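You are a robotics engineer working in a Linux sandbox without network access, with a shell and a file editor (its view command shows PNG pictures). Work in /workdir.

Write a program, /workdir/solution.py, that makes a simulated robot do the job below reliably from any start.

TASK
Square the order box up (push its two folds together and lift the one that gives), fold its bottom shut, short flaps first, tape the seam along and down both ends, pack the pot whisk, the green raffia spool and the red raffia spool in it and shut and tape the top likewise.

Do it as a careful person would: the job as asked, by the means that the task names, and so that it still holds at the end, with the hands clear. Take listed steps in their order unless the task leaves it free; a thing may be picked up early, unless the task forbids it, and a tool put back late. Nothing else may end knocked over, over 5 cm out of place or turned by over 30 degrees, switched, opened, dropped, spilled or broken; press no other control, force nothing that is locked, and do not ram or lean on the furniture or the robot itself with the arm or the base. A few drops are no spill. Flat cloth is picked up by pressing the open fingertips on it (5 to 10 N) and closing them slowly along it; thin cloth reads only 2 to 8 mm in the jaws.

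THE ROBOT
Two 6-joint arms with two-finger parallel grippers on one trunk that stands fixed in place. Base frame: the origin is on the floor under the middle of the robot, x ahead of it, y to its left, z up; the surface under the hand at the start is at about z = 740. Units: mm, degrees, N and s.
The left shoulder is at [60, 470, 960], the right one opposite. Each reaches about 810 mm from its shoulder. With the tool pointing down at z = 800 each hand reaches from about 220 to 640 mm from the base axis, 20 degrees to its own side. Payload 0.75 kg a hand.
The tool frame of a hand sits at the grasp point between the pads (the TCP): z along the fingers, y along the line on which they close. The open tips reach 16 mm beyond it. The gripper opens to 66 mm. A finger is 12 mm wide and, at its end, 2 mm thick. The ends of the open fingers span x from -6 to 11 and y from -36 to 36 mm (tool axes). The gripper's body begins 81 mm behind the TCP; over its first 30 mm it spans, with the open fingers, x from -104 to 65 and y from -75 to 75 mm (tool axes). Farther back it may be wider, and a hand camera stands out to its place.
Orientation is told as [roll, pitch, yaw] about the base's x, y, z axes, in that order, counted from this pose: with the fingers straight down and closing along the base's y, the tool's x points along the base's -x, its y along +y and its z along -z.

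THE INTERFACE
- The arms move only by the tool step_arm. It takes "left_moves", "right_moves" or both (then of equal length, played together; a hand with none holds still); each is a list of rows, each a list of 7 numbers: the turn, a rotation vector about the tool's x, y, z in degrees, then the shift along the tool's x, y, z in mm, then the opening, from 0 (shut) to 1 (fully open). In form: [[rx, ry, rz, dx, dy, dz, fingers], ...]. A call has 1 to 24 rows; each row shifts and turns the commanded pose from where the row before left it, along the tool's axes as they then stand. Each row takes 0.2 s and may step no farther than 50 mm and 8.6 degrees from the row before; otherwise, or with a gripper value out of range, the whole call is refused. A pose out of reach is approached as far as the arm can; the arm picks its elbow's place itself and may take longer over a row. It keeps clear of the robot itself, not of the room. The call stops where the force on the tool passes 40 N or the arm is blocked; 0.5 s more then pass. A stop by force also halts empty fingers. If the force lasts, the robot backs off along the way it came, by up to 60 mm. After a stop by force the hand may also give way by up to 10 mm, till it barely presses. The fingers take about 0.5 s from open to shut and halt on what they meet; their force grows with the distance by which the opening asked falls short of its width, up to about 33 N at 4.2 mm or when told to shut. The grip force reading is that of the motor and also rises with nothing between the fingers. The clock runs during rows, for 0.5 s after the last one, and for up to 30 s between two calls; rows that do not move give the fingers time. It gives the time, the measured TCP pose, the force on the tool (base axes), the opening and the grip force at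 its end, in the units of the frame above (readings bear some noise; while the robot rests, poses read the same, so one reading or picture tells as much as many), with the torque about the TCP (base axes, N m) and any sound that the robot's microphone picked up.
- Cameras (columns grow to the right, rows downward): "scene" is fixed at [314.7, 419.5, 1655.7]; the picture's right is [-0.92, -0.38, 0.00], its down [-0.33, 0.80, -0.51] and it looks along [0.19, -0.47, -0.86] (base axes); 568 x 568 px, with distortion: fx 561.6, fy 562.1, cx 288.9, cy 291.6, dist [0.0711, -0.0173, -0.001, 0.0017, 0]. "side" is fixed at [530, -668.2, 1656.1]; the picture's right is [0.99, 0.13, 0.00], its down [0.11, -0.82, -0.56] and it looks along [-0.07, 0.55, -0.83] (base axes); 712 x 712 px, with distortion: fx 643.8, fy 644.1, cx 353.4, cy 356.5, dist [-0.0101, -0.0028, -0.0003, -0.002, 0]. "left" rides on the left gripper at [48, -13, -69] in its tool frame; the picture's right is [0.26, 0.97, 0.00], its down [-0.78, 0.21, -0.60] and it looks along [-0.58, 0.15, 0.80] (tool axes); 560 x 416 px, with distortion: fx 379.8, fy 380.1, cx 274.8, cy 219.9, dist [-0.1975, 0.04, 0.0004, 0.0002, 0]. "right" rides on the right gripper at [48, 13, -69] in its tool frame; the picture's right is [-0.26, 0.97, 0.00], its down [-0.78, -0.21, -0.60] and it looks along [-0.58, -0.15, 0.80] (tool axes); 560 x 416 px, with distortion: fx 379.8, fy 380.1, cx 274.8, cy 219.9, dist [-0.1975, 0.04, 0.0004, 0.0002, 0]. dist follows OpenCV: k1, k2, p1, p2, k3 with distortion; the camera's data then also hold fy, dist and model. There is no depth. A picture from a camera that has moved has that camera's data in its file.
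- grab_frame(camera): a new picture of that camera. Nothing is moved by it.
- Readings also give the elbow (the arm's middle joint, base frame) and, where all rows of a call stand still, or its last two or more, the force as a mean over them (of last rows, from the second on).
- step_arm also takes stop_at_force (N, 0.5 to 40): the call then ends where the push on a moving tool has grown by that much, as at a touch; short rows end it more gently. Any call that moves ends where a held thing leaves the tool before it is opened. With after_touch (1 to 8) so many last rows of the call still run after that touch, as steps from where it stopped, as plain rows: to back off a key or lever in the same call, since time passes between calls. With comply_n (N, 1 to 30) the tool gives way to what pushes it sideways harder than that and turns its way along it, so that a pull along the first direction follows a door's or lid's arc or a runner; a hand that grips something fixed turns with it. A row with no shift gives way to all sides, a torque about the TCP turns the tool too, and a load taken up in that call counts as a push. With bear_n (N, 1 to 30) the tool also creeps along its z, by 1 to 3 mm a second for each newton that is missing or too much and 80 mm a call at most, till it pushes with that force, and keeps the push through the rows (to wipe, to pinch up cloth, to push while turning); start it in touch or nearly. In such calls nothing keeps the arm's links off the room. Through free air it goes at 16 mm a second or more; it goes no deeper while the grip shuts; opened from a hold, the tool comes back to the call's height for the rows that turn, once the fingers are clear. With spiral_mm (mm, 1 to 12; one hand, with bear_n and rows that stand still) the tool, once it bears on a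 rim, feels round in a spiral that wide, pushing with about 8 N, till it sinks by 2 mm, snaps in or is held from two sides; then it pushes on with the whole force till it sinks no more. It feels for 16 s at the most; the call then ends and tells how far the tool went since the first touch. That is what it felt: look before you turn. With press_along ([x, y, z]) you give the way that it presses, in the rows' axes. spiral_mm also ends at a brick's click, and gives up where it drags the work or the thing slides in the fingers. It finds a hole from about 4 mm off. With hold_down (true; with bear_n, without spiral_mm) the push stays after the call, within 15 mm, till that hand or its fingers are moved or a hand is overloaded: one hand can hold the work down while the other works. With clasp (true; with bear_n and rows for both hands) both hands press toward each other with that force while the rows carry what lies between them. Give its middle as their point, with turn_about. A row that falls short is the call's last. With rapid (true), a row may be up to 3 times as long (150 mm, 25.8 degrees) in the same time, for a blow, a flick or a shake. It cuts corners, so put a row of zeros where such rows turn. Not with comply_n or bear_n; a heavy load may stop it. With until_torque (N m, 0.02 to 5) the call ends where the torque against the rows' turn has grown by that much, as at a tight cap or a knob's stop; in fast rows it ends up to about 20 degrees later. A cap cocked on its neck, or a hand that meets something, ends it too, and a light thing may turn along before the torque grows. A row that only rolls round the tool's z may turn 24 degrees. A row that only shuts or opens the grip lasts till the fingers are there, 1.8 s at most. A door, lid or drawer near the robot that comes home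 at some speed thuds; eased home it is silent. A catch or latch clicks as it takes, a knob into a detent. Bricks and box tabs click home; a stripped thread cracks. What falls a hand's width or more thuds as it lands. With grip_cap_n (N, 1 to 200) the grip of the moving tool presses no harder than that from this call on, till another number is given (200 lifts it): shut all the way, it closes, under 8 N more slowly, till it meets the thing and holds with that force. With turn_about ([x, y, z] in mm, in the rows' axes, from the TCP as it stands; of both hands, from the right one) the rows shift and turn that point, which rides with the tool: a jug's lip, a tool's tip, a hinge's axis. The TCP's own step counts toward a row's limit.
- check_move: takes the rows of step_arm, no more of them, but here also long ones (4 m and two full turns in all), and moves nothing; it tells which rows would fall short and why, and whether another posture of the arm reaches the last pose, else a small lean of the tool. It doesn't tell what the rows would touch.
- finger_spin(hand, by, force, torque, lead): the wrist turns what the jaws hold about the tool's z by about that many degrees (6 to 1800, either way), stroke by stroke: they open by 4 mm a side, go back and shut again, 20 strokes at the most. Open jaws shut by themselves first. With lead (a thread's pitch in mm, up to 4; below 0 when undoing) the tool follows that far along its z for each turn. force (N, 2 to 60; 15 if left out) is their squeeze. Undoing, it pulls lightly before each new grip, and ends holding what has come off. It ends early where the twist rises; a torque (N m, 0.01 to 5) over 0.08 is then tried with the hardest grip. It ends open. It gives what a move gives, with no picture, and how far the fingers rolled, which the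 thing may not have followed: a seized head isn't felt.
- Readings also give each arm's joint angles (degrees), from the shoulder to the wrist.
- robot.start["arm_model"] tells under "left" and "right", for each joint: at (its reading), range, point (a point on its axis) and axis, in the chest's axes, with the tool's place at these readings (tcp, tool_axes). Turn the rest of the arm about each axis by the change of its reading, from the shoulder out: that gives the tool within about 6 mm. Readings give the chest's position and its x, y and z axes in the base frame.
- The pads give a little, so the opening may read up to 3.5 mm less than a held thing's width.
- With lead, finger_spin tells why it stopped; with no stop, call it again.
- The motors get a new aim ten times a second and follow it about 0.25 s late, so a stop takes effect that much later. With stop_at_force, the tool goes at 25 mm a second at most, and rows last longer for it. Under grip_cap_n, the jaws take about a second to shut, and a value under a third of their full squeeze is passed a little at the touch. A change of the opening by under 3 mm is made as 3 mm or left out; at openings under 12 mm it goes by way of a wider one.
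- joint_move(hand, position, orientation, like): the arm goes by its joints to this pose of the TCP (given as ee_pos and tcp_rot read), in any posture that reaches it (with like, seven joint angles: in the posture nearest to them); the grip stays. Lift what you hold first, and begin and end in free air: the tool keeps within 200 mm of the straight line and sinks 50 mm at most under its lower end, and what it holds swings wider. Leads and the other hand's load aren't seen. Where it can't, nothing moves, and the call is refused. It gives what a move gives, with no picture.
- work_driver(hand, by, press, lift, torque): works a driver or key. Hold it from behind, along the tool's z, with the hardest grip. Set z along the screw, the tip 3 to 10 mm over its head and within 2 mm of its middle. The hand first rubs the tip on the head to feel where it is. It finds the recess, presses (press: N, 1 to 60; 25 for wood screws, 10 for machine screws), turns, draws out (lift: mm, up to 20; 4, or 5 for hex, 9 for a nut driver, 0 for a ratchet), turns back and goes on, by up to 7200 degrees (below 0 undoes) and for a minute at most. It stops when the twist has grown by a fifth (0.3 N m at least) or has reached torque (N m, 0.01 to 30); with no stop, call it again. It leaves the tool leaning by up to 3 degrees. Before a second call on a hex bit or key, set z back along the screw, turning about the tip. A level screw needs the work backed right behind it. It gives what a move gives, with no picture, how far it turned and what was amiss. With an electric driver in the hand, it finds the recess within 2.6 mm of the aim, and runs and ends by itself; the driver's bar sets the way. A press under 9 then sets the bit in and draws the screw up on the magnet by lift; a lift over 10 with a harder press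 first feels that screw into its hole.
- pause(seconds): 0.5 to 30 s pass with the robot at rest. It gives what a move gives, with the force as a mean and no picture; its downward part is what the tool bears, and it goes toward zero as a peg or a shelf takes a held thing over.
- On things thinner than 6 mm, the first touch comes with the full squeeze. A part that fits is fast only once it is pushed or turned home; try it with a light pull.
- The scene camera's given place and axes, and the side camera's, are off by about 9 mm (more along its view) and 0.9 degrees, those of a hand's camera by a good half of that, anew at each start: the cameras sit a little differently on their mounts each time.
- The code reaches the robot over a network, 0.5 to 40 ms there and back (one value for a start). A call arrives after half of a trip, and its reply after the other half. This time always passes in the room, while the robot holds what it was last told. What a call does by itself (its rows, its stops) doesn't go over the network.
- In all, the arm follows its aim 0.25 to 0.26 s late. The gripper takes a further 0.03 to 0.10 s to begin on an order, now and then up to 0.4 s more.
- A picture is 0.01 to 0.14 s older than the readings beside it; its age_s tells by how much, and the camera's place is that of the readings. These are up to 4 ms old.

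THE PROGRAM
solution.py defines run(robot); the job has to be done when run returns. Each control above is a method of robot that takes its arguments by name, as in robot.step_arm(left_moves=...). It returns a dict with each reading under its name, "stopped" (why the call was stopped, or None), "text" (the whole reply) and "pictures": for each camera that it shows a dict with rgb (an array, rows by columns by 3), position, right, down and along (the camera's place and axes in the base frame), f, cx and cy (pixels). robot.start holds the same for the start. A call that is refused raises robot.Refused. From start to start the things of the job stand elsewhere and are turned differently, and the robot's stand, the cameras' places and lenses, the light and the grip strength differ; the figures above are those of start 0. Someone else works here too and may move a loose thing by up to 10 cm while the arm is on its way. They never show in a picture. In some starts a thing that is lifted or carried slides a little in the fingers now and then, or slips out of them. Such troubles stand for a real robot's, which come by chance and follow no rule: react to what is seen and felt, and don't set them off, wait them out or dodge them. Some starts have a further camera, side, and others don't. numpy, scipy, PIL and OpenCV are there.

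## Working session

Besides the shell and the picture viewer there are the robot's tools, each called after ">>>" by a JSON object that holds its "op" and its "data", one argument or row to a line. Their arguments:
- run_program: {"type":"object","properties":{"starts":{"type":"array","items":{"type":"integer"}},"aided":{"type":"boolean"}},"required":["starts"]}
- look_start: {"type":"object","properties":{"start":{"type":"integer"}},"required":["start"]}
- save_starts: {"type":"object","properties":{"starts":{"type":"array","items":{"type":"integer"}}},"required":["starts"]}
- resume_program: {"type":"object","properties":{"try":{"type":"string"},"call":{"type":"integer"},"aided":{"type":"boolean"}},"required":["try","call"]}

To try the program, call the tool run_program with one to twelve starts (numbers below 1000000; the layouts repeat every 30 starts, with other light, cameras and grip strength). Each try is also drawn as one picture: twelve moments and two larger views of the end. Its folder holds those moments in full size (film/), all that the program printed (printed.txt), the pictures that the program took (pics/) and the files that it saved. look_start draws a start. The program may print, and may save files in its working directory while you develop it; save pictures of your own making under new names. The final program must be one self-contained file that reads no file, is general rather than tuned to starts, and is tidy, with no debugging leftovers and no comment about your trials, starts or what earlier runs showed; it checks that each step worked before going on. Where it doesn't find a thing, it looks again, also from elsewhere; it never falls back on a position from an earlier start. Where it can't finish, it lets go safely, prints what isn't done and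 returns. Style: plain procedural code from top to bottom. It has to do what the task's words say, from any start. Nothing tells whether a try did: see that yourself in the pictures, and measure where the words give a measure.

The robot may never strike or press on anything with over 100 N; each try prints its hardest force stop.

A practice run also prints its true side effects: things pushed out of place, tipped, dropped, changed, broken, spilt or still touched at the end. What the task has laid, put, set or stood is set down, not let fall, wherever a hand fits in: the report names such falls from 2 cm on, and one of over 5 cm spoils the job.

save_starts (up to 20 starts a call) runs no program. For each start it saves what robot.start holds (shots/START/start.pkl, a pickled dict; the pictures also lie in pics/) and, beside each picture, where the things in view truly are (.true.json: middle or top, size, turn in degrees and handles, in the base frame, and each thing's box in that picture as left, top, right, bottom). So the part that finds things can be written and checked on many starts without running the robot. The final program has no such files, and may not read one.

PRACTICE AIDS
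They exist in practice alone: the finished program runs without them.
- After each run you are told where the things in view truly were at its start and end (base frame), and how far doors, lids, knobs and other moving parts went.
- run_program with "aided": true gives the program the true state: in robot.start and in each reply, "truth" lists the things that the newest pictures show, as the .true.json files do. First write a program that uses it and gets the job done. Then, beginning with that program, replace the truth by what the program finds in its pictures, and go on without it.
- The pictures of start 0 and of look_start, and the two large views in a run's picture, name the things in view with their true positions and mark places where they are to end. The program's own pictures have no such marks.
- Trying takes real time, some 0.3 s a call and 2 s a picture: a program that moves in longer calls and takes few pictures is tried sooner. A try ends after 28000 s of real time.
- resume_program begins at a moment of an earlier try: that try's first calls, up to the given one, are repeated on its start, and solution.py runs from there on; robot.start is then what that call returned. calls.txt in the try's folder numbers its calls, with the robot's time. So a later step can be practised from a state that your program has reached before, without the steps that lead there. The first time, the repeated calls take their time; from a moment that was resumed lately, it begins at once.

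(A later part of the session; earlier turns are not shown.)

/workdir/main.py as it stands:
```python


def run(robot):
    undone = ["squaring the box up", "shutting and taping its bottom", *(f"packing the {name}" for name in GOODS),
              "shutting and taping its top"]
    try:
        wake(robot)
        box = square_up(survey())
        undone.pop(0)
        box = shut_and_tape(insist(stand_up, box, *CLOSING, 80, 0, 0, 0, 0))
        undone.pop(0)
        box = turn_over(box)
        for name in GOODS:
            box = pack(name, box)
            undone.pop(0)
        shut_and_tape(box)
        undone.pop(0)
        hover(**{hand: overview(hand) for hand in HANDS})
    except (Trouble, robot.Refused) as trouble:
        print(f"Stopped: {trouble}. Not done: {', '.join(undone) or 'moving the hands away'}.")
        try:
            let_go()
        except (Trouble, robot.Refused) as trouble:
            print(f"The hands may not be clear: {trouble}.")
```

>>> {"op": "run_program", "data": {
  "starts": [22,23,24,25],
  "aided": true
}}

```text
start 22: the program ran to its end; ended at 947 s after 508 calls; force stops 0; side effects: none; picture: runs/104_start22/film.png
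truly, at the start (base frame, mm): order box middle [432.0, -159.0, 742.0], turned -83.0 degrees; pot whisk middle [404.0, 93.0, 764.0], turned 85.0 degrees; order box inside top [378.0, -165.0, 818.0], turned -83.0 degrees; green raffia spool middle [419.0, 173.0, 768.0], turned -25.0 degrees; red raffia spool middle [588.0, 145.0, 768.0], turned -12.0 degrees; order box left bottom flap middle [330.0, -108.0, 748.0], turned to 0.0 degrees (shut 90.0, open 0.0); order box front bottom flap middle [334.0, -171.0, 742.0], turned to 0.0 degrees (shut 90.0, open 0.0); order box left wall middle [424.0, -96.0, 748.0], turned to 2.0 degrees (shut 90.0, open 0.0); order box back bottom flap middle [353.0, -320.0, 751.0], turned to 0.0 degrees (shut 90.0, open 0.0); order box back wall middle [451.0, -307.0, 751.0], turned to 178.0 degrees (shut 90.0, open 0.0); order box left top flap middle [518.0, -84.0, 748.0], turned to 0.0 degrees (shut 90.0, open 0.0); order box front top flap middle [530.0, -146.0, 742.0], turned to 0.0 degrees (shut 90.0, open 0.0); order box right bottom flap middle [364.0, -381.0, 744.0], turned to -0.0 degrees (shut 90.0, open 0.0); order box right wall middle [458.0, -370.0, 744.0], turned to 2.0 degrees (shut 90.0, open 0.0); order box back top flap middle [549.0, -295.0, 751.0], turned to 0.0 degrees (shut 90.0, open 0.0); order box right top flap middle [553.0, -357.0, 744.0], turned to -0.0 degrees (shut 90.0, open 0.0)
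truly, at the end (base frame, mm): order box middle [441.0, -89.0, 802.0], turned -49.0 degrees; pot whisk middle [380.0, -151.0, 772.0], turned 42.0 degrees; order box inside top [383.0, -140.0, 748.0], turned -49.0 degrees; green raffia spool middle [382.0, -82.0, 774.0], turned 40.0 degrees; red raffia spool middle [432.0, -135.0, 771.0], turned 39.0 degrees; order box right top flap middle [450.0, -217.0, 859.0], turned to 90.0 degrees (shut 90.0, open 0.0); red tape gun middle [450.0, -597.0, 769.0], turned 12.0 degrees; order box back top flap middle [356.0, -167.0, 863.0], turned to 90.1 degrees (shut 90.0, open 0.0); order box right wall middle [476.0, -246.0, 802.0], turned to 88.8 degrees (shut 90.0, open 0.0); order box back wall middle [327.0, -193.0, 802.0], turned to 91.2 degrees (shut 90.0, open 0.0); order box left top flap middle [318.0, -64.0, 859.0], turned to 90.0 degrees (shut 90.0, open 0.0); order box front top flap middle [412.0, -114.0, 863.0], turned to 90.3 degrees (shut 90.0, open 0.0); order box left wall middle [292.0, -36.0, 802.0], turned to 88.8 degrees (shut 90.0, open 0.0); order box right bottom flap middle [450.0, -217.0, 745.0], turned to 89.7 degrees (shut 90.0, open 0.0); order box back bottom flap middle [356.0, -167.0, 742.0], turned to 90.0 degrees (shut 90.0, open 0.0)
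truly, parts that move: order box left bottom flap turns from 90 (shut) to 0 (open) degrees: 0 at the start, -10.7 to 155 on the way, 89.7 at the end; order box front bottom flap turns from 90 (shut) to 0 (open) degrees: 0 at the start, 0 to 90.6 on the way, 90 at the end; order box left wall turns from 90 (shut) to 0 (open) degrees: 2 at the start, 2 to 135 on the way, 88.8 at the end; order box back bottom flap turns from 90 (shut) to 0 (open) degrees: 0 at the start, -12.6 to 90.5 on the way, 90 at the end; order box back wall turns from 90 (shut) to 0 (open) degrees: 178 at the start, 45 to 178 on the way, 91.2 at the end; order box left top flap turns from 90 (shut) to 0 (open) degrees: 0 at the start, -10.4 to 149.6 on the way, 90 at the end; order box front top flap turns from 90 (shut) to 0 (open) degrees: 0 at the start, -66.1 to 90.3 on the way, 90.3 at the end; order box right bottom flap turns from 90 (shut) to 0 (open) degrees: -0 at the start, -10.6 to 157.7 on the way, 89.7 at the end

start 23: the program ran to its end; ended at 1403 s after 787 calls; force stops 1, the hardest at 43 N; side effects: none; picture: runs/104_start23/film.png
truly, at the start (base frame, mm): order box middle [395.0, -129.0, 742.0], turned -94.0 degrees; pot whisk middle [461.0, 111.0, 764.0], turned 104.0 degrees; order box inside top [341.0, -125.0, 818.0], turned -94.0 degrees; green raffia spool middle [391.0, 274.0, 768.0], turned -95.0 degrees; red raffia spool middle [310.0, 290.0, 768.0], turned 78.0 degrees; order box left bottom flap middle [305.0, -60.0, 748.0], turned to 0.0 degrees (shut 90.0, open 0.0); order box front bottom flap middle [297.0, -122.0, 742.0], turned to 0.0 degrees (shut 90.0, open 0.0); order box left wall middle [400.0, -67.0, 748.0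], turned to 2.0 degrees (shut 90.0, open 0.0); order box back bottom flap middle [286.0, -272.0, 751.0], turned to 0.0 degrees (shut 90.0, open 0.0); order box left top flap middle [495.0, -74.0, 748.0], turned to 0.0 degrees (shut 90.0, open 0.0); order box back wall middle [384.0, -279.0, 751.0], turned to 178.0 degrees (shut 90.0, open 0.0); order box front top flap middle [494.0, -137.0, 742.0], turned to 0.0 degrees (shut 90.0, open 0.0); order box back top flap middle [483.0, -286.0, 751.0], turned to 0.0 degrees (shut 90.0, open 0.0); order box right bottom flap middle [285.0, -334.0, 744.0], turned to -0.0 degrees (shut 90.0, open 0.0); order box right wall middle [380.0, -342.0, 744.0], turned to 2.0 degrees (shut 90.0, open 0.0); order box right top flap middle [474.0, -348.0, 744.0], turned to -0.0 degrees (shut 90.0, open 0.0)
truly, at the end (base frame, mm): order box middle [450.0, -89.0, 802.0], turned -48.0 degrees; pot whisk middle [392.0, -164.0, 772.0], turned 44.0 degrees; order box inside top [393.0, -141.0, 748.0], turned -48.0 degrees; green raffia spool middle [394.0, -82.0, 773.0], turned -21.0 degrees; red raffia spool middle [444.0, -142.0, 771.0], turned 148.0 degrees; order box right top flap middle [462.0, -219.0, 859.0], turned to 90.0 degrees (shut 90.0, open 0.0); order box back top flap middle [368.0, -171.0, 864.0], turned to 88.7 degrees (shut 90.0, open 0.0); order box right wall middle [488.0, -246.0, 802.0], turned to 87.9 degrees (shut 90.0, open 0.0); order box back wall middle [339.0, -196.0, 802.0], turned to 92.1 degrees (shut 90.0, open 0.0); red tape gun middle [582.0, -528.0, 769.0], turned 29.0 degrees; order box left top flap middle [328.0, -67.0, 859.0], turned to 90.0 degrees (shut 90.0, open 0.0); order box front top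 flap middle [422.0, -115.0, 863.0], turned to 90.3 degrees (shut 90.0, open 0.0); order box left wall middle [301.0, -39.0, 802.0], turned to 87.9 degrees (shut 90.0, open 0.0); order box right bottom flap middle [462.0, -219.0, 745.0], turned to 89.7 degrees (shut 90.0, open 0.0); order box back bottom flap middle [368.0, -171.0, 742.0], turned to 90.0 degrees (shut 90.0, open 0.0)
truly, parts that move: order box left bottom flap turns from 90 (shut) to 0 (open) degrees: 0 at the start, -11.3 to 153.2 on the way, 89.7 at the end; order box front bottom flap turns from 90 (shut) to 0 (open) degrees: 0 at the start, 0 to 90.4 on the way, 90 at the end; order box left wall turns from 90 (shut) to 0 (open) degrees: 2 at the start, 2 to 135 on the way, 87.9 at the end; order box back bottom flap turns from 90 (shut) to 0 (open) degrees: 0 at the start, -13.9 to 90.4 on the way, 90 at the end; order box left top flap turns from 90 (shut) to 0 (open) degrees: 0 at the start, -13.3 to 148.6 on the way, 90 at the end; order box back wall turns from 90 (shut) to 0 (open) degrees: 178 at the start, 45 to 178 on the way, 92.1 at the end; order box front top flap turns from 90 (shut) to 0 (open) degrees: 0 at the start, -68.6 to 90.3 on the way, 90.3 at the end; order box back top flap turns from 90 (shut) to 0 (open) degrees: 0 at the start, -64.8 to 90.3 on the way, 88.7 at the end

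start 24: the program ran to its end; ended at 951 s after 526 calls; force stops 1, the hardest at 42 N; side effects: none; picture: runs/104_start24/film.png
truly, at the start (base frame, mm): order box middle [386.0, -200.0, 742.0], turned -78.0 degrees; pot whisk middle [445.0, 71.0, 764.0], turned -89.0 degrees; order box inside top [332.0, -211.0, 818.0], turned -78.0 degrees; green raffia spool middle [374.0, 219.0, 768.0], turned -153.0 degrees; red raffia spool middle [477.0, 218.0, 768.0], turned 90.0 degrees; order box left wall middle [373.0, -139.0, 748.0], turned to 2.0 degrees (shut 90.0, open 0.0); order box front bottom flap middle [289.0, -220.0, 742.0], turned to 0.0 degrees (shut 90.0, open 0.0); order box left bottom flap middle [280.0, -158.0, 748.0], turned to 0.0 degrees (shut 90.0, open 0.0); order box back wall middle [416.0, -347.0, 751.0], turned to 178.0 degrees (shut 90.0, open 0.0); order box front top flap middle [482.0, -180.0, 742.0], turned to 0.0 degrees (shut 90.0, open 0.0); order box left top flap middle [466.0, -119.0, 748.0], turned to 0.0 degrees (shut 90.0, open 0.0); order box back bottom flap middle [320.0, -367.0, 751.0], turned to 0.0 degrees (shut 90.0, open 0.0); order box back top flap middle [513.0, -326.0, 751.0], turned to 0.0 degrees (shut 90.0, open 0.0); order box right wall middle [429.0, -408.0, 744.0], turned to 2.0 degrees (shut 90.0, open 0.0); order box right bottom flap middle [336.0, -427.0, 744.0], turned to -0.0 degrees (shut 90.0, open 0.0); order box right top flap middle [522.0, -388.0, 744.0], turned to -0.0 degrees (shut 90.0, open 0.0)
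truly, at the end (base frame, mm): order box middle [446.0, -88.0, 802.0], turned -49.0 degrees; pot whisk middle [389.0, -152.0, 772.0], turned -139.0 degrees; order box inside top [388.0, -139.0, 748.0], turned -49.0 degrees; green raffia spool middle [394.0, -82.0, 773.0], turned -82.0 degrees; red raffia spool middle [452.0, -140.0, 773.0], turned 160.0 degrees; red tape gun middle [438.0, -609.0, 769.0], turned 1.0 degrees; order box back top flap middle [363.0, -168.0, 863.0], turned to 90.1 degrees (shut 90.0, open 0.0); order box right wall middle [482.0, -246.0, 802.0], turned to 87.8 degrees (shut 90.0, open 0.0); order box back wall middle [334.0, -193.0, 802.0], turned to 92.2 degrees (shut 90.0, open 0.0); order box left top flap middle [325.0, -64.0, 859.0], turned to 90.1 degrees (shut 90.0, open 0.0); order box front top flap middle [417.0, -113.0, 863.0], turned to 90.3 degrees (shut 90.0, open 0.0); order box left wall middle [298.0, -36.0, 802.0], turned to 87.8 degrees (shut 90.0, open 0.0); order box back bottom flap middle [363.0, -168.0, 742.0], turned to 90.0 degrees (shut 90.0, open 0.0)
truly, parts that move: order box left wall turns from 90 (shut) to 0 (open) degrees: 2 at the start, 2 to 135 on the way, 87.8 at the end; order box front bottom flap turns from 90 (shut) to 0 (open) degrees: 0 at the start, 0 to 90.5 on the way, 90 at the end; order box left bottom flap turns from 90 (shut) to 0 (open) degrees: 0 at the start, -12 to 156.5 on the way, 89.7 at the end; order box back wall turns from 90 (shut) to 0 (open) degrees: 178 at the start, 45 to 178 on the way, 92.2 at the end; order box front top flap turns from 90 (shut) to 0 (open) degrees: 0 at the start, -66.3 to 90.3 on the way, 90.3 at the end; order box left top flap turns from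 90 (shut) to 0 (open) degrees: 0 at the start, -10.9 to 151.8 on the way, 90.1 at the end; order box back bottom flap turns from 90 (shut) to 0 (open) degrees: 0 at the start, -12.3 to 90.4 on the way, 90 at the end; order box back top flap turns from 90 (shut) to 0 (open) degrees: 0 at the start, -70.6 to 90.3 on the way, 90.1 at the end

start 25: the program ran to its end; ended at 953 s after 487 calls; force stops 0; side effects: none; picture: runs/104_start25/film.png
truly, at the start (base frame, mm): order box middle [398.0, -167.0, 742.0], turned -101.0 degrees; pot whisk middle [465.0, 60.0, 764.0], turned -91.0 degrees; order box inside top [345.0, -157.0, 818.0], turned -101.0 degrees; green raffia spool middle [416.0, 233.0, 768.0], turned -119.0 degrees; red raffia spool middle [396.0, 138.0, 768.0], turned 19.0 degrees; order box back wall middle [371.0, -315.0, 751.0], turned to 178.0 degrees (shut 90.0, open 0.0); order box left wall middle [410.0, -106.0, 748.0], turned to 2.0 degrees (shut 90.0, open 0.0); order box front bottom flap middle [301.0, -149.0, 742.0], turned to 0.0 degrees (shut 90.0, open 0.0); order box front top flap middle [495.0, -185.0, 742.0], turned to 0.0 degrees (shut 90.0, open 0.0); order box back bottom flap middle [274.0, -296.0, 751.0], turned to 0.0 degrees (shut 90.0, open 0.0); order box back top flap middle [468.0, -333.0, 751.0], turned to 0.0 degrees (shut 90.0, open 0.0); order box left bottom flap middle [316.0, -88.0, 748.0], turned to 0.0 degrees (shut 90.0, open 0.0); order box left top flap middle [503.0, -123.0, 748.0], turned to 0.0 degrees (shut 90.0, open 0.0); order box right wall middle [359.0, -376.0, 744.0], turned to 2.0 degrees (shut 90.0, open 0.0); order box right bottom flap middle [266.0, -359.0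, 744.0], turned to -0.0 degrees (shut 90.0, open 0.0); order box right top flap middle [453.0, -394.0, 744.0], turned to -0.0 degrees (shut 90.0, open 0.0)
truly, at the end (base frame, mm): order box middle [440.0, -92.0, 802.0], turned -48.0 degrees; pot whisk middle [370.0, -167.0, 772.0], turned -139.0 degrees; order box inside top [382.0, -143.0, 748.0], turned -48.0 degrees; green raffia spool middle [375.0, -85.0, 774.0], turned -46.0 degrees; red raffia spool middle [430.0, -141.0, 771.0], turned 88.0 degrees; red tape gun middle [447.0, -592.0, 769.0], turned -5.0 degrees; order box right top flap middle [450.0, -220.0, 859.0], turned to 90.0 degrees (shut 90.0, open 0.0); order box back top flap middle [356.0, -171.0, 863.0], turned to 90.2 degrees (shut 90.0, open 0.0); order box right wall middle [476.0, -249.0, 802.0], turned to 88.8 degrees (shut 90.0, open 0.0); order box back wall middle [327.0, -197.0, 802.0], turned to 91.2 degrees (shut 90.0, open 0.0); order box left top flap middle [316.0, -69.0, 859.0], turned to 90.6 degrees (shut 90.0, open 0.0); order box left wall middle [290.0, -41.0, 802.0], turned to 88.8 degrees (shut 90.0, open 0.0); order box front top flap middle [411.0, -118.0, 863.0], turned to 90.3 degrees (shut 90.0, open 0.0); order box right bottom flap middle [450.0, -220.0, 745.0], turned to 89.7 degrees (shut 90.0, open 0.0)
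truly, parts that move: order box back wall turns from 90 (shut) to 0 (open) degrees: 178 at the start, 45 to 178 on the way, 91.2 at the end; order box left wall turns from 90 (shut) to 0 (open) degrees: 2 at the start, 2 to 135 on the way, 88.8 at the end; order box front bottom flap turns from 90 (shut) to 0 (open) degrees: 0 at the start, 0 to 90.6 on the way, 90 at the end; order box front top flap turns from 90 (shut) to 0 (open) degrees: 0 at the start, -69.4 to 90.3 on the way, 90.3 at the end; order box back bottom flap turns from 90 (shut) to 0 (open) degrees: 0 at the start, -15.5 to 90.5 on the way, 90 at the end; order box back top flap turns from 90 (shut) to 0 (open) degrees: 0 at the start, -65.9 to 90.3 on the way, 90.2 at the end; order box left bottom flap turns from 90 (shut) to 0 (open) degrees: 0 at the start, -12 to 152.7 on the way, 89.7 at the end; order box left top flap turns from 90 (shut) to 0 (open) degrees: 0 at the start, -13.2 to 152.3 on the way, 90.6 at the end
```

```bash
cd /workdir; ./S 104 | cut -c1-700; grep -h "g#" runs/104*/log.txt | sed -E 's/.*(sw[0-9]+ tw[-0-9]+ ro[-0-9]+ \([^)]*\)).*/\1/' | awk 'NR%8==1||NR%8==0' | tr '\n' '|'
```

```text
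104_start22: cal 0.88 <gre> <red> <pot> make_@93 make_@102 make_@111 squar@135[424 -135 -92] stand@151 seat@168 fold_@182 shut_@203[379 -145 -52] <tap> r[-20,32] g(-0/-2) g(-4/0) r[-6,7] g(-3/0) r[-4,7] g(-0/0) rNone g(-2/-0) g(2/-0) g(-11/0) g(1/5) shut_@269[382 -144 -50] shove@282[398 -141 -87] tip_o@293 stand@306 sprea@322[378 -73 -89] pack@326 <pot> pack@348 <gre> pack@370 <red> seat@400 fold_@412 shut_@433[389 -143 -50] <tap> r[-25,33] g(-5/0) g(-8/1) r[-9,6] g(-0/0) r[-3,5] g(2/0) r[-2,4] g(-2/-0) g(3/0) g(-10/1) g(3/4) shut_@502[389 -144 -49]
  ! END T[384 -141 802] yaw -49 wz -100 th 89 bot 89 89 90 90 top 90 90 90 90 t 947.1


104_start23: cal 0.92 <pot> make_@61
  ! #65 slide:852 stopped in row 2 (right hand):  43 N ;
 make_@71 squar@99[415 -126 -92] stand@112 seat@124 fold_@137 shut_@158[391 -149 -51] <tap> r[-15,33] r[-26,32] g(-6/-3) g(-0/-1) r[0,10] g(1/-1) r[-1,7] g(-1/-0) r[-2,7] g(-2/-0) g(1/-0) g(-13/-0) g(-12/1) shut_@234[391 -151 -49]
  ! #237 tape_shades min 0.01 med 0.52 nan 0 [51 52 53 54 55 55 54 54 54 52 52 52 50 50 49 1 1 2 7 8]
 shut_@242[392 -151 -49] shut_@261[388 -154 -50] <tap> r[-15,31] r[-25,30] g(-11/-2) g(-4/-1) r[-2,-7] g(-4/-0) r[-2,-7] g(-3/-0) r[-4,1] g(-1/-1) g(3/-0) g(2/-2) g(-1/3) shut_@337[392 -152 -49]
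  ! #340 tape_shades min 0.00 med 0.51 nan 0 [49 51 51 54 53 52 52 53 53 51 52 51 50 50 49 1 0 1 7 12]
 shut_@345[392 -153 -49] shut_@365[391 -153 -50] <tap> r[-13,39] r[-26,27] g(-2/-2) g(-4/-2) r[2,-7] g(-6/-1) r[1,-7] g(-4/-1) rNone g(-11/0) g(-13/1) g(-21/2) g(-18/2) shut_@442[393 -154 -49]
  ! #445 tape_shades min 0.08 med 0.50 nan 0 [47 49 51 52 52 53 51 52 51 51 51 51 50 50 50 26 20 14 10 8]
 shove@455[404 -145 -86] tip_o@468 stand@480
  ! #486 spread:1337 left hand out of reach, : row 18 (row 18: the arm would meet the robot's body; short by 3.0 mm and 4.0 degrees)
 sprea@495[380 -74 -89] pack@499 <pot> pack@519 <gre> pack@539 <red> seat@568 fold_@581 shut_@602[391 -150 -48] <tap> r[-13,36] r[-33,27] r[-23,28] g(-1/-2) g(-1/-1) r[-1,9] g(-1/-1) r[1,10] g(-2/-1) r[-1,9] g(-5/-0) g(-5/-1) g(-11/1) g(-9/0) shut_@681[390 -147 -48]
  ! #684 tape_shades min -0.00 med 0.53 nan 0 [51 53 54 55 56 56 55 56 55 54 53 53 52 50 50 -0 1 1 3 3]
 shut_@689[389 -147 -48] shut_@710[390 -149 -49] <tap> r[-19,32] g(-6/-3) g(0/-1) r[2,-2] g(1/-1) r[1,2] g(-1/-0) r[-2,2] g(3/-1) g(3/-1) g(-4/-0) g(-1/1) shut_@781[389 -145 -48]
  ! END T[395 -142 802] yaw -48 wz -100 th 88 bot 89 89 90 90 top 90 90 90 88 t 1403.2


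104_start24: cal 0.89 <gre> <red> <pot> make_@96
  ! #99 slide:851 stopped in row 4 (right hand):  42 N ;
 make_@106 make_@115 make_@124 squar@147[405 -131 -86] stand@160 seat@177 fold_@189 shut_@210[379 -145 -48] <tap> r[-26,30] g(-9/-0) g(-15/0) r[-12,10] g(-8/-0) r[-7,11] g(-3/-0) rNone g(-5/-0) g(2/-1) g(1/0) g(1/2) shut_@282[380 -140 -47] shove@295[399 -144 -86] tip_o@308 stand@319 sprea@335[376 -83 -89] pack@339 <pot> pack@362 <gre> pack@385 <red> seat@418 fold_@430 shut_@449[390 -148 -50] <tap> r[-30,33] g(-2/2) g(-11/1) r[-11,8] g(-0/0) r[-3,8] g(-2/-0) r[-2,8] g(-2/-0) g(1/-0) g(-1/0) g(1/3) shut_@520[391 -146 -50]
  ! END T[390 -140 802] yaw -49 wz -100 th 88 bot 89 89 90 90 top 90 90 90 90 t 951.4


104_start25: cal 0.89 <red> <pot> make_@69 make_@79 make_@88 squar@111[424 -133 -94] stand@126 seat@143 fold_@157 shut_@177[391 -151 -49] <tap #186 reach_for tape 0.80 [454 -590 352] err [12 6]> r[-31,31] g(3/0) g(-2/0) r[-3,8] g(-1/0) r[-2,7] g(1/0) r[-1,8] g(-3/0) g(1/0) g(-8/2) g(-4/4) shut_@247[392 -150 -49] shove@261[403 -142 -86] tip_o@273 stand@285 sprea@301[385 -74 -89] pack@305 <pot> pack@328 <gre> pack@351 <red> seat@380 fold_@391 shut_@412[386 -146 -49] <tap #421 reach_for tape 0.79 [459 -588 357] err [11 7]> r[-23,31] g(3/-1) g(-12/-0) r[-12,7] g(-7/-1) r[-6,7] g(1/-1) r[1,8] g(-4/-1) g(-2/-1) g(-3/-0) g(-0/-2) shut_@481[387 -143 -48]
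  ! END T[384 -145 802] yaw -48 wz -100 th 89 bot 89 89 90 90 top 90 90 90 90 t 952.6
sw51 tw-1 ro0 (9 6 2)|sw51 tw3 ro1 (5 1 -12)|sw49 tw-2 ro0 (9 5 1)|sw51 tw5 ro0 (6 0 -14)|sw53 tw-1 ro0 (-4 0 -0)|sw52 tw2 ro1 (-1 -2 1)|sw53 tw-1 ro-1 (-2 0 2)|sw52 tw3 ro-1 (1 -2 3)|sw54 tw-0 ro-0 (-5 -0 -1)|sw53 tw1 ro0 (-2 -2 -0)|sw52 tw-1 ro0 (-0 -1 1)|sw52 tw0 ro0 (2 -1 2)|sw53 tw-1 ro0 (-2 0 0)|sw52 tw3 ro0 (0 -1 2)|sw49 tw-1 ro-1 (7 2 6)|sw49 tw2 ro2 (7 0 -11)|sw48 tw-1 ro-1 (5 2 3)|sw50 tw2 ro1 (6 0 -15)|sw50 tw0 ro-1 (13 2 -9)|sw48 tw3 ro1 (9 -10 -4)|sw52 tw-0 ro-0 (11 2 -7)|sw49 tw2 ro1 (6 -9 -3)|
```

```bash
cd /workdir; for r in 22 23 24 25; do echo == $r; grep -E "g#|tape_shades|tape:12[3-9].* heard|touch:.*heard" runs/104_start$r/log.txt | sed -E 's/ +/ /g' | awk '/g#/{n++} {if ($0 ~ /tape_shades/) {print} else if (/g#/ && (n%8==0||n%8==7)) print; else if (!/g#/ && n%8==0) print}' | cut -c1-130; done; grep -n "wall = -153" -B3 -A6 solution.py | cut -c1-150
```

```text
== 22
 g#244 [-155 -11 -8] e [0 -14 -19] c [0 2] p98 r sw51 tw4 ro-2 (7 6 -5) w22.4
 g#249 [-155 1 -21] e [7 3 0] c [5 -4] p21 sw51 tw3 ro1 (5 1 -12) w22.0
 #250 tape:1240 heard: rip, rip
 #251 tape:1242 heard: snap
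#272 tape_shades min 0.22 med 0.48 nan 0 [43 45 48 49 51 51 51 50 49 49 48 48 48 46 47 38 35 29 25 22]
#273 tape_shades min 0.23 med 0.53 nan 0 [59 59 59 59 59 58 57 56 55 54 52 51 51 51 51 23 27 32 37 40]
 g#475 [-154 -10 -8] e [7 -17 -19] c [1 1] p100 r sw50 tw5 ro-2 (8 5 -7) w22.8
 g#482 [-154 3 -26] e [11 1 -3] c [4 -2] p23 r sw51 tw5 ro0 (6 0 -14) w22.4
 #483 tape:1240 heard: rip, snap, rip, snap, rip
 #484 tape:1242 heard: snap
#505 tape_shades min 0.18 med 0.49 nan 0 [44 46 49 50 51 52 52 52 52 50 50 50 49 48 47 30 24 22 20 18]
#506 tape_shades min 0.24 med 0.56 nan 0 [58 58 58 58 59 59 59 59 57 56 56 54 52 52 50 37 34 30 28 24]
== 23
 g#208 [-155 -13 -8] e [-6 -7 -19] c [-0 2] p98 r sw53 tw2 ro-2 (-3 -2 -0) w22.0
 g#212 [-154 -12 -39] e [3 -4 -20] c [1 -5] p22 sw52 tw2 ro1 (-1 -2 1) w22.0
 #213 tape:1240 heard: snap, rip
 #215 tape:1242 heard: snap
#237 tape_shades min 0.01 med 0.52 nan 0 [51 52 53 54 55 55 54 54 54 52 52 52 50 50 49 1 1 2 7 8]
#238 tape_shades min 0.10 med 0.56 nan 0 [61 61 61 61 61 60 59 59 57 57 55 54 53 52 52 11 11 10 10 10]
 g#311 [-154 2 -7] e [-5 -4 -17] c [-1 -2] p98 r sw52 tw3 ro-2 (-2 -2 1) w22.0
 g#315 [-154 -1 -40] e [6 -4 -22] c [3 -4] p22 sw52 tw3 ro-1 (1 -2 3) w22.0
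#340 tape_shades min 0.00 med 0.51 nan 0 [49 51 51 54 53 52 52 53 53 51 52 51 50 50 49 1 0 1 7 12]
#341 tape_shades min 0.10 med 0.55 nan 0 [61 61 61 60 60 59 59 57 56 57 54 54 52 51 52 13 13 11 11 10]
 g#415 [-147 -21 9] e [-7 -5 -3] c [-2 2] p95 sw53 tw-1 ro0 (-5 -1 -2) w21.7
 g#421 [-156 -18 -17] e [2 3 -1] c [2 -4] p21 sw53 tw1 ro0 (-2 -2 -0) w22.0
 #422 tape:1240 heard: rip, rip
 #424 tape:1242 heard: snap
#445 tape_shades min 0.08 med 0.50 nan 0 [47 49 51 52 52 53 51 52 51 51 51 51 50 50 50 26 20 14 10 8]
#446 tape_shades min 0.10 med 0.54 nan 0 [61 60 60 60 59 59 58 56 56 55 53 53 52 52 51 15 12 11 10 11]
 g#655 [-149 -11 5] e [-8 -6 -8] c [-2 1] p96 r sw52 tw-0 ro0 (-0 -1 1) w21.7
 g#659 [-153 -9 -21] e [2 0 -11] c [0 -4] p21 sw52 tw0 ro0 (2 -1 2) w21.7
 #662 tape:1242 heard: snap
#684 tape_shades min -0.00 med 0.53 nan 0 [51 53 54 55 56 56 55 56 55 54 53 53 52 50 50 -0 1 1 3 3]
#685 tape_shades min 0.11 med 0.55 nan 0 [60 60 60 61 61 60 59 58 57 56 54 53 52 51 50 13 11 13 14 17]
 #736 touch:1205 heard: rip, snap, rip
 g#755 [-155 -4 -5] e [-6 -7 -18] c [-1 -0] p98 r sw51 tw2 ro-1 (-1 -1 1) w22.0
 g#759 [-154 -1 -33] e [5 -3 -16] c [1 -4] p21 sw52 tw3 ro0 (0 -1 2) w22.0
 #760 tape:1240 heard: rip, snap, rip, snap, rip
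 #762 tape:1242 heard: snap
#784 tape_shades min 0.15 med 0.53 nan 0 [52 54 55 56 56 56 56 56 56 55 54 53 52 50 51 25 20 18 17 15]
#785 tape_shades min 0.11 med 0.56 nan 0 [59 59 60 60 60 59 59 58 58 57 55 54 53 52 50 13 12 11 13 14]
== 24
 g#255 [-132 1 11] e [12 -6 -0] c [-4 0] p96 r sw48 tw1 ro1 (6 6 -3) w21.9
 g#261 [-153 1 -17] e [4 -0 1] c [2 -4] p21 r sw49 tw2 ro2 (7 0 -11) w21.9
 #262 tape:1240 heard: rip, rip
 #264 tape:1242 heard: snap
#285 tape_shades min 0.30 med 0.47 nan 0
#286 tape_shades min 0.17 med 0.54 nan 0 [59 59 59 59 58 59 57 56 55 55 53 52 51 51 50 17 18 18 19 21]
 g#493 [-134 -1 10] e [9 -8 -0] c [-2 0] p95 r sw49 tw0 ro1 (5 7 -6) w21.6
 g#499 [-153 1 -14] e [4 1 -1] c [3 -3] p20 r sw50 tw2 ro1 (6 0 -15) w21.9
 #500 tape:1240 heard: rip, rip
 #502 tape:1242 heard: snap
#523 tape_shades min 0.22 med 0.46 nan 0 [37 39 41 43 45 48 48 49 50 50 48 49 47 47 46 27 24 24 22 23]
#524 tape_shades min 0.21 med 0.55 nan 0 [58 59 58 59 59 58 58 57 56 55 55 53 52 51 50 23 21 23 25 29]
== 25
 g#221 [-151 -8 2] e [-11 -7 -10] c [-1 2] p98 r sw50 tw1 ro1 (8 -3 -9) w21.7
 g#227 [-155 -4 -14] e [-2 2 -1] c [4 -3] p21 r sw48 tw3 ro1 (9 -10 -4) w21.8
 #228 tape:1240 heard: rip, rip
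 #229 tape:1242 heard: snap
#251 tape_shades min 0.24 med 0.51 nan 0 [48 48 50 53 54 55 54 55 55 55 54 52 52 50 49 38 35 26 26 24]
#252 tape_shades min 0.13 med 0.57 nan 0 [60 60 61 62 61 62 60 59 58 56 57 55 55 53 53 14 13 13 14 15]
 g#454 [-136 -3 10] e [3 -10 -1] c [-2 -0] p97 r sw50 tw1 ro1 (5 -3 -6) w21.7
 g#460 [-152 -0 -2] e [1 -1 5] c [3 -2] p19 r sw49 tw2 ro1 (6 -9 -3) w21.7
 #461 tape:1240 heard: rip, rip
 #462 tape:1242 heard: snap
#484 tape_shades min 0.22 med 0.51 nan 0 [49 51 48 55 56 55 54 56 55 52 54 54 51 51 51 28 25 23 22 22]
#485 tape_shades min 0.18 med 0.58 nan 0 [58 58 60 60 61 60 61 60 61 58 59 56 56 53 53 18 18 18 18 20]
1236-        top += touch(roll(along, top, 95, 0, 11), Z) * 0.7
1237-    move(right=[roll(-152, top + 14, 85), roll(-172, 22, 55), roll(-172, -13, 19)], step=12)
1238-    settle("right")
1239:    wall = -153 - max(touch(roll(-153, -13, 19, -6, 0, -3), -u), -5)
1240-    move(right=[roll(wall, high, 19, -6.5, down, aside) for high, down, aside in
1241-                ((-18, 2, -3), (-55, 2, -3), (-52, -2, 6), (12, -2, 6))], step=6)
1242-    move(right=[roll(-175, 35, 30), roll(-205, 80, 85)], step=10)
1243-    rise("left")
1244-    move(right=[roll(-150, 80, 90, aside=-90), roll(150, 50, 95, aside=-130)])
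1245-
```

```bash
cd /workdir; ./V 3 500 104_23:237,340,445,684,784,785:r
```

```text
(no output)
```

View /workdir/v/a.png

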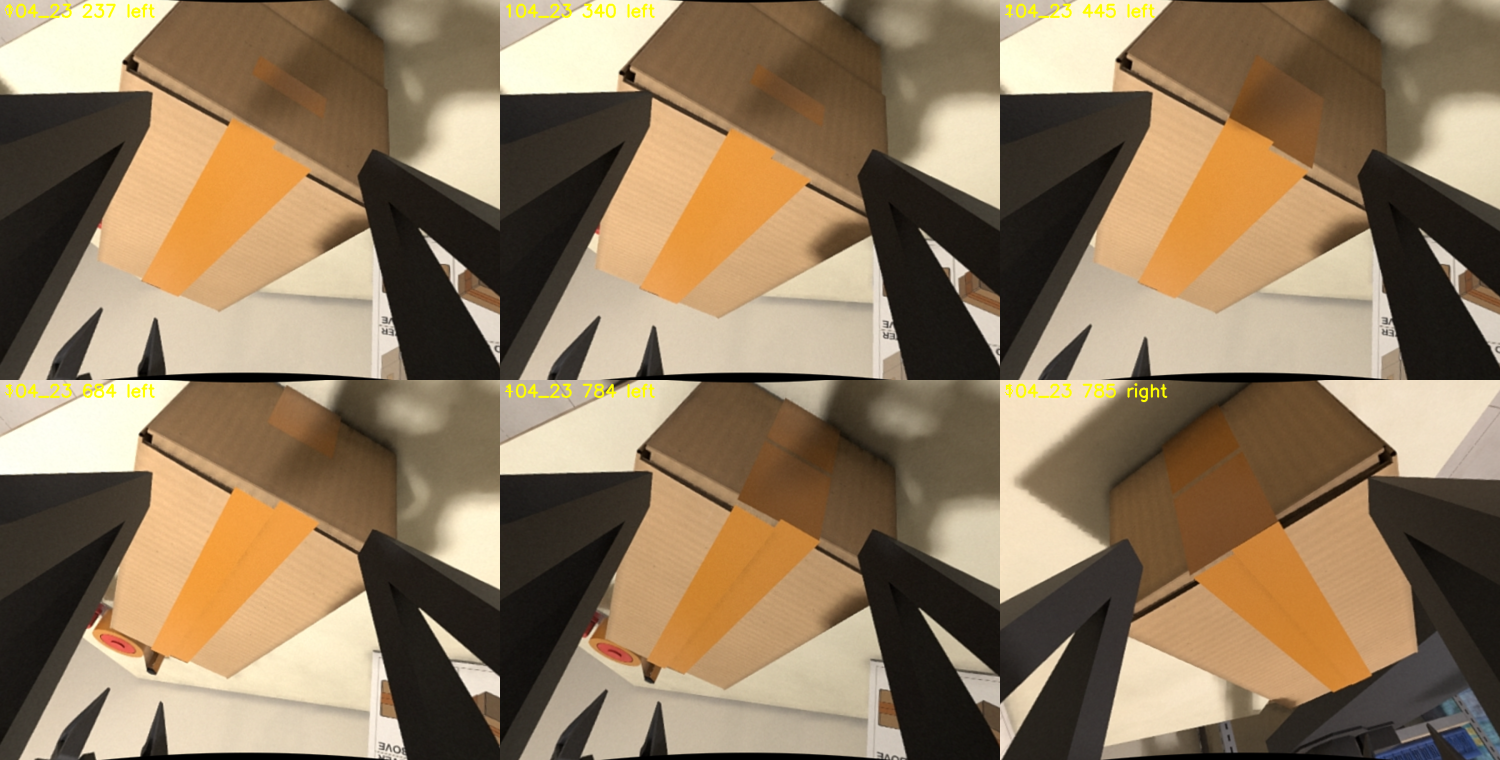

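```bash
cd /workdir && wc -l core.py see.py steps.py main.py dev.py
```

```text
  336 core.py
  353 see.py
  708 steps.py
   24 main.py
  152 dev.py
 1573 total
```

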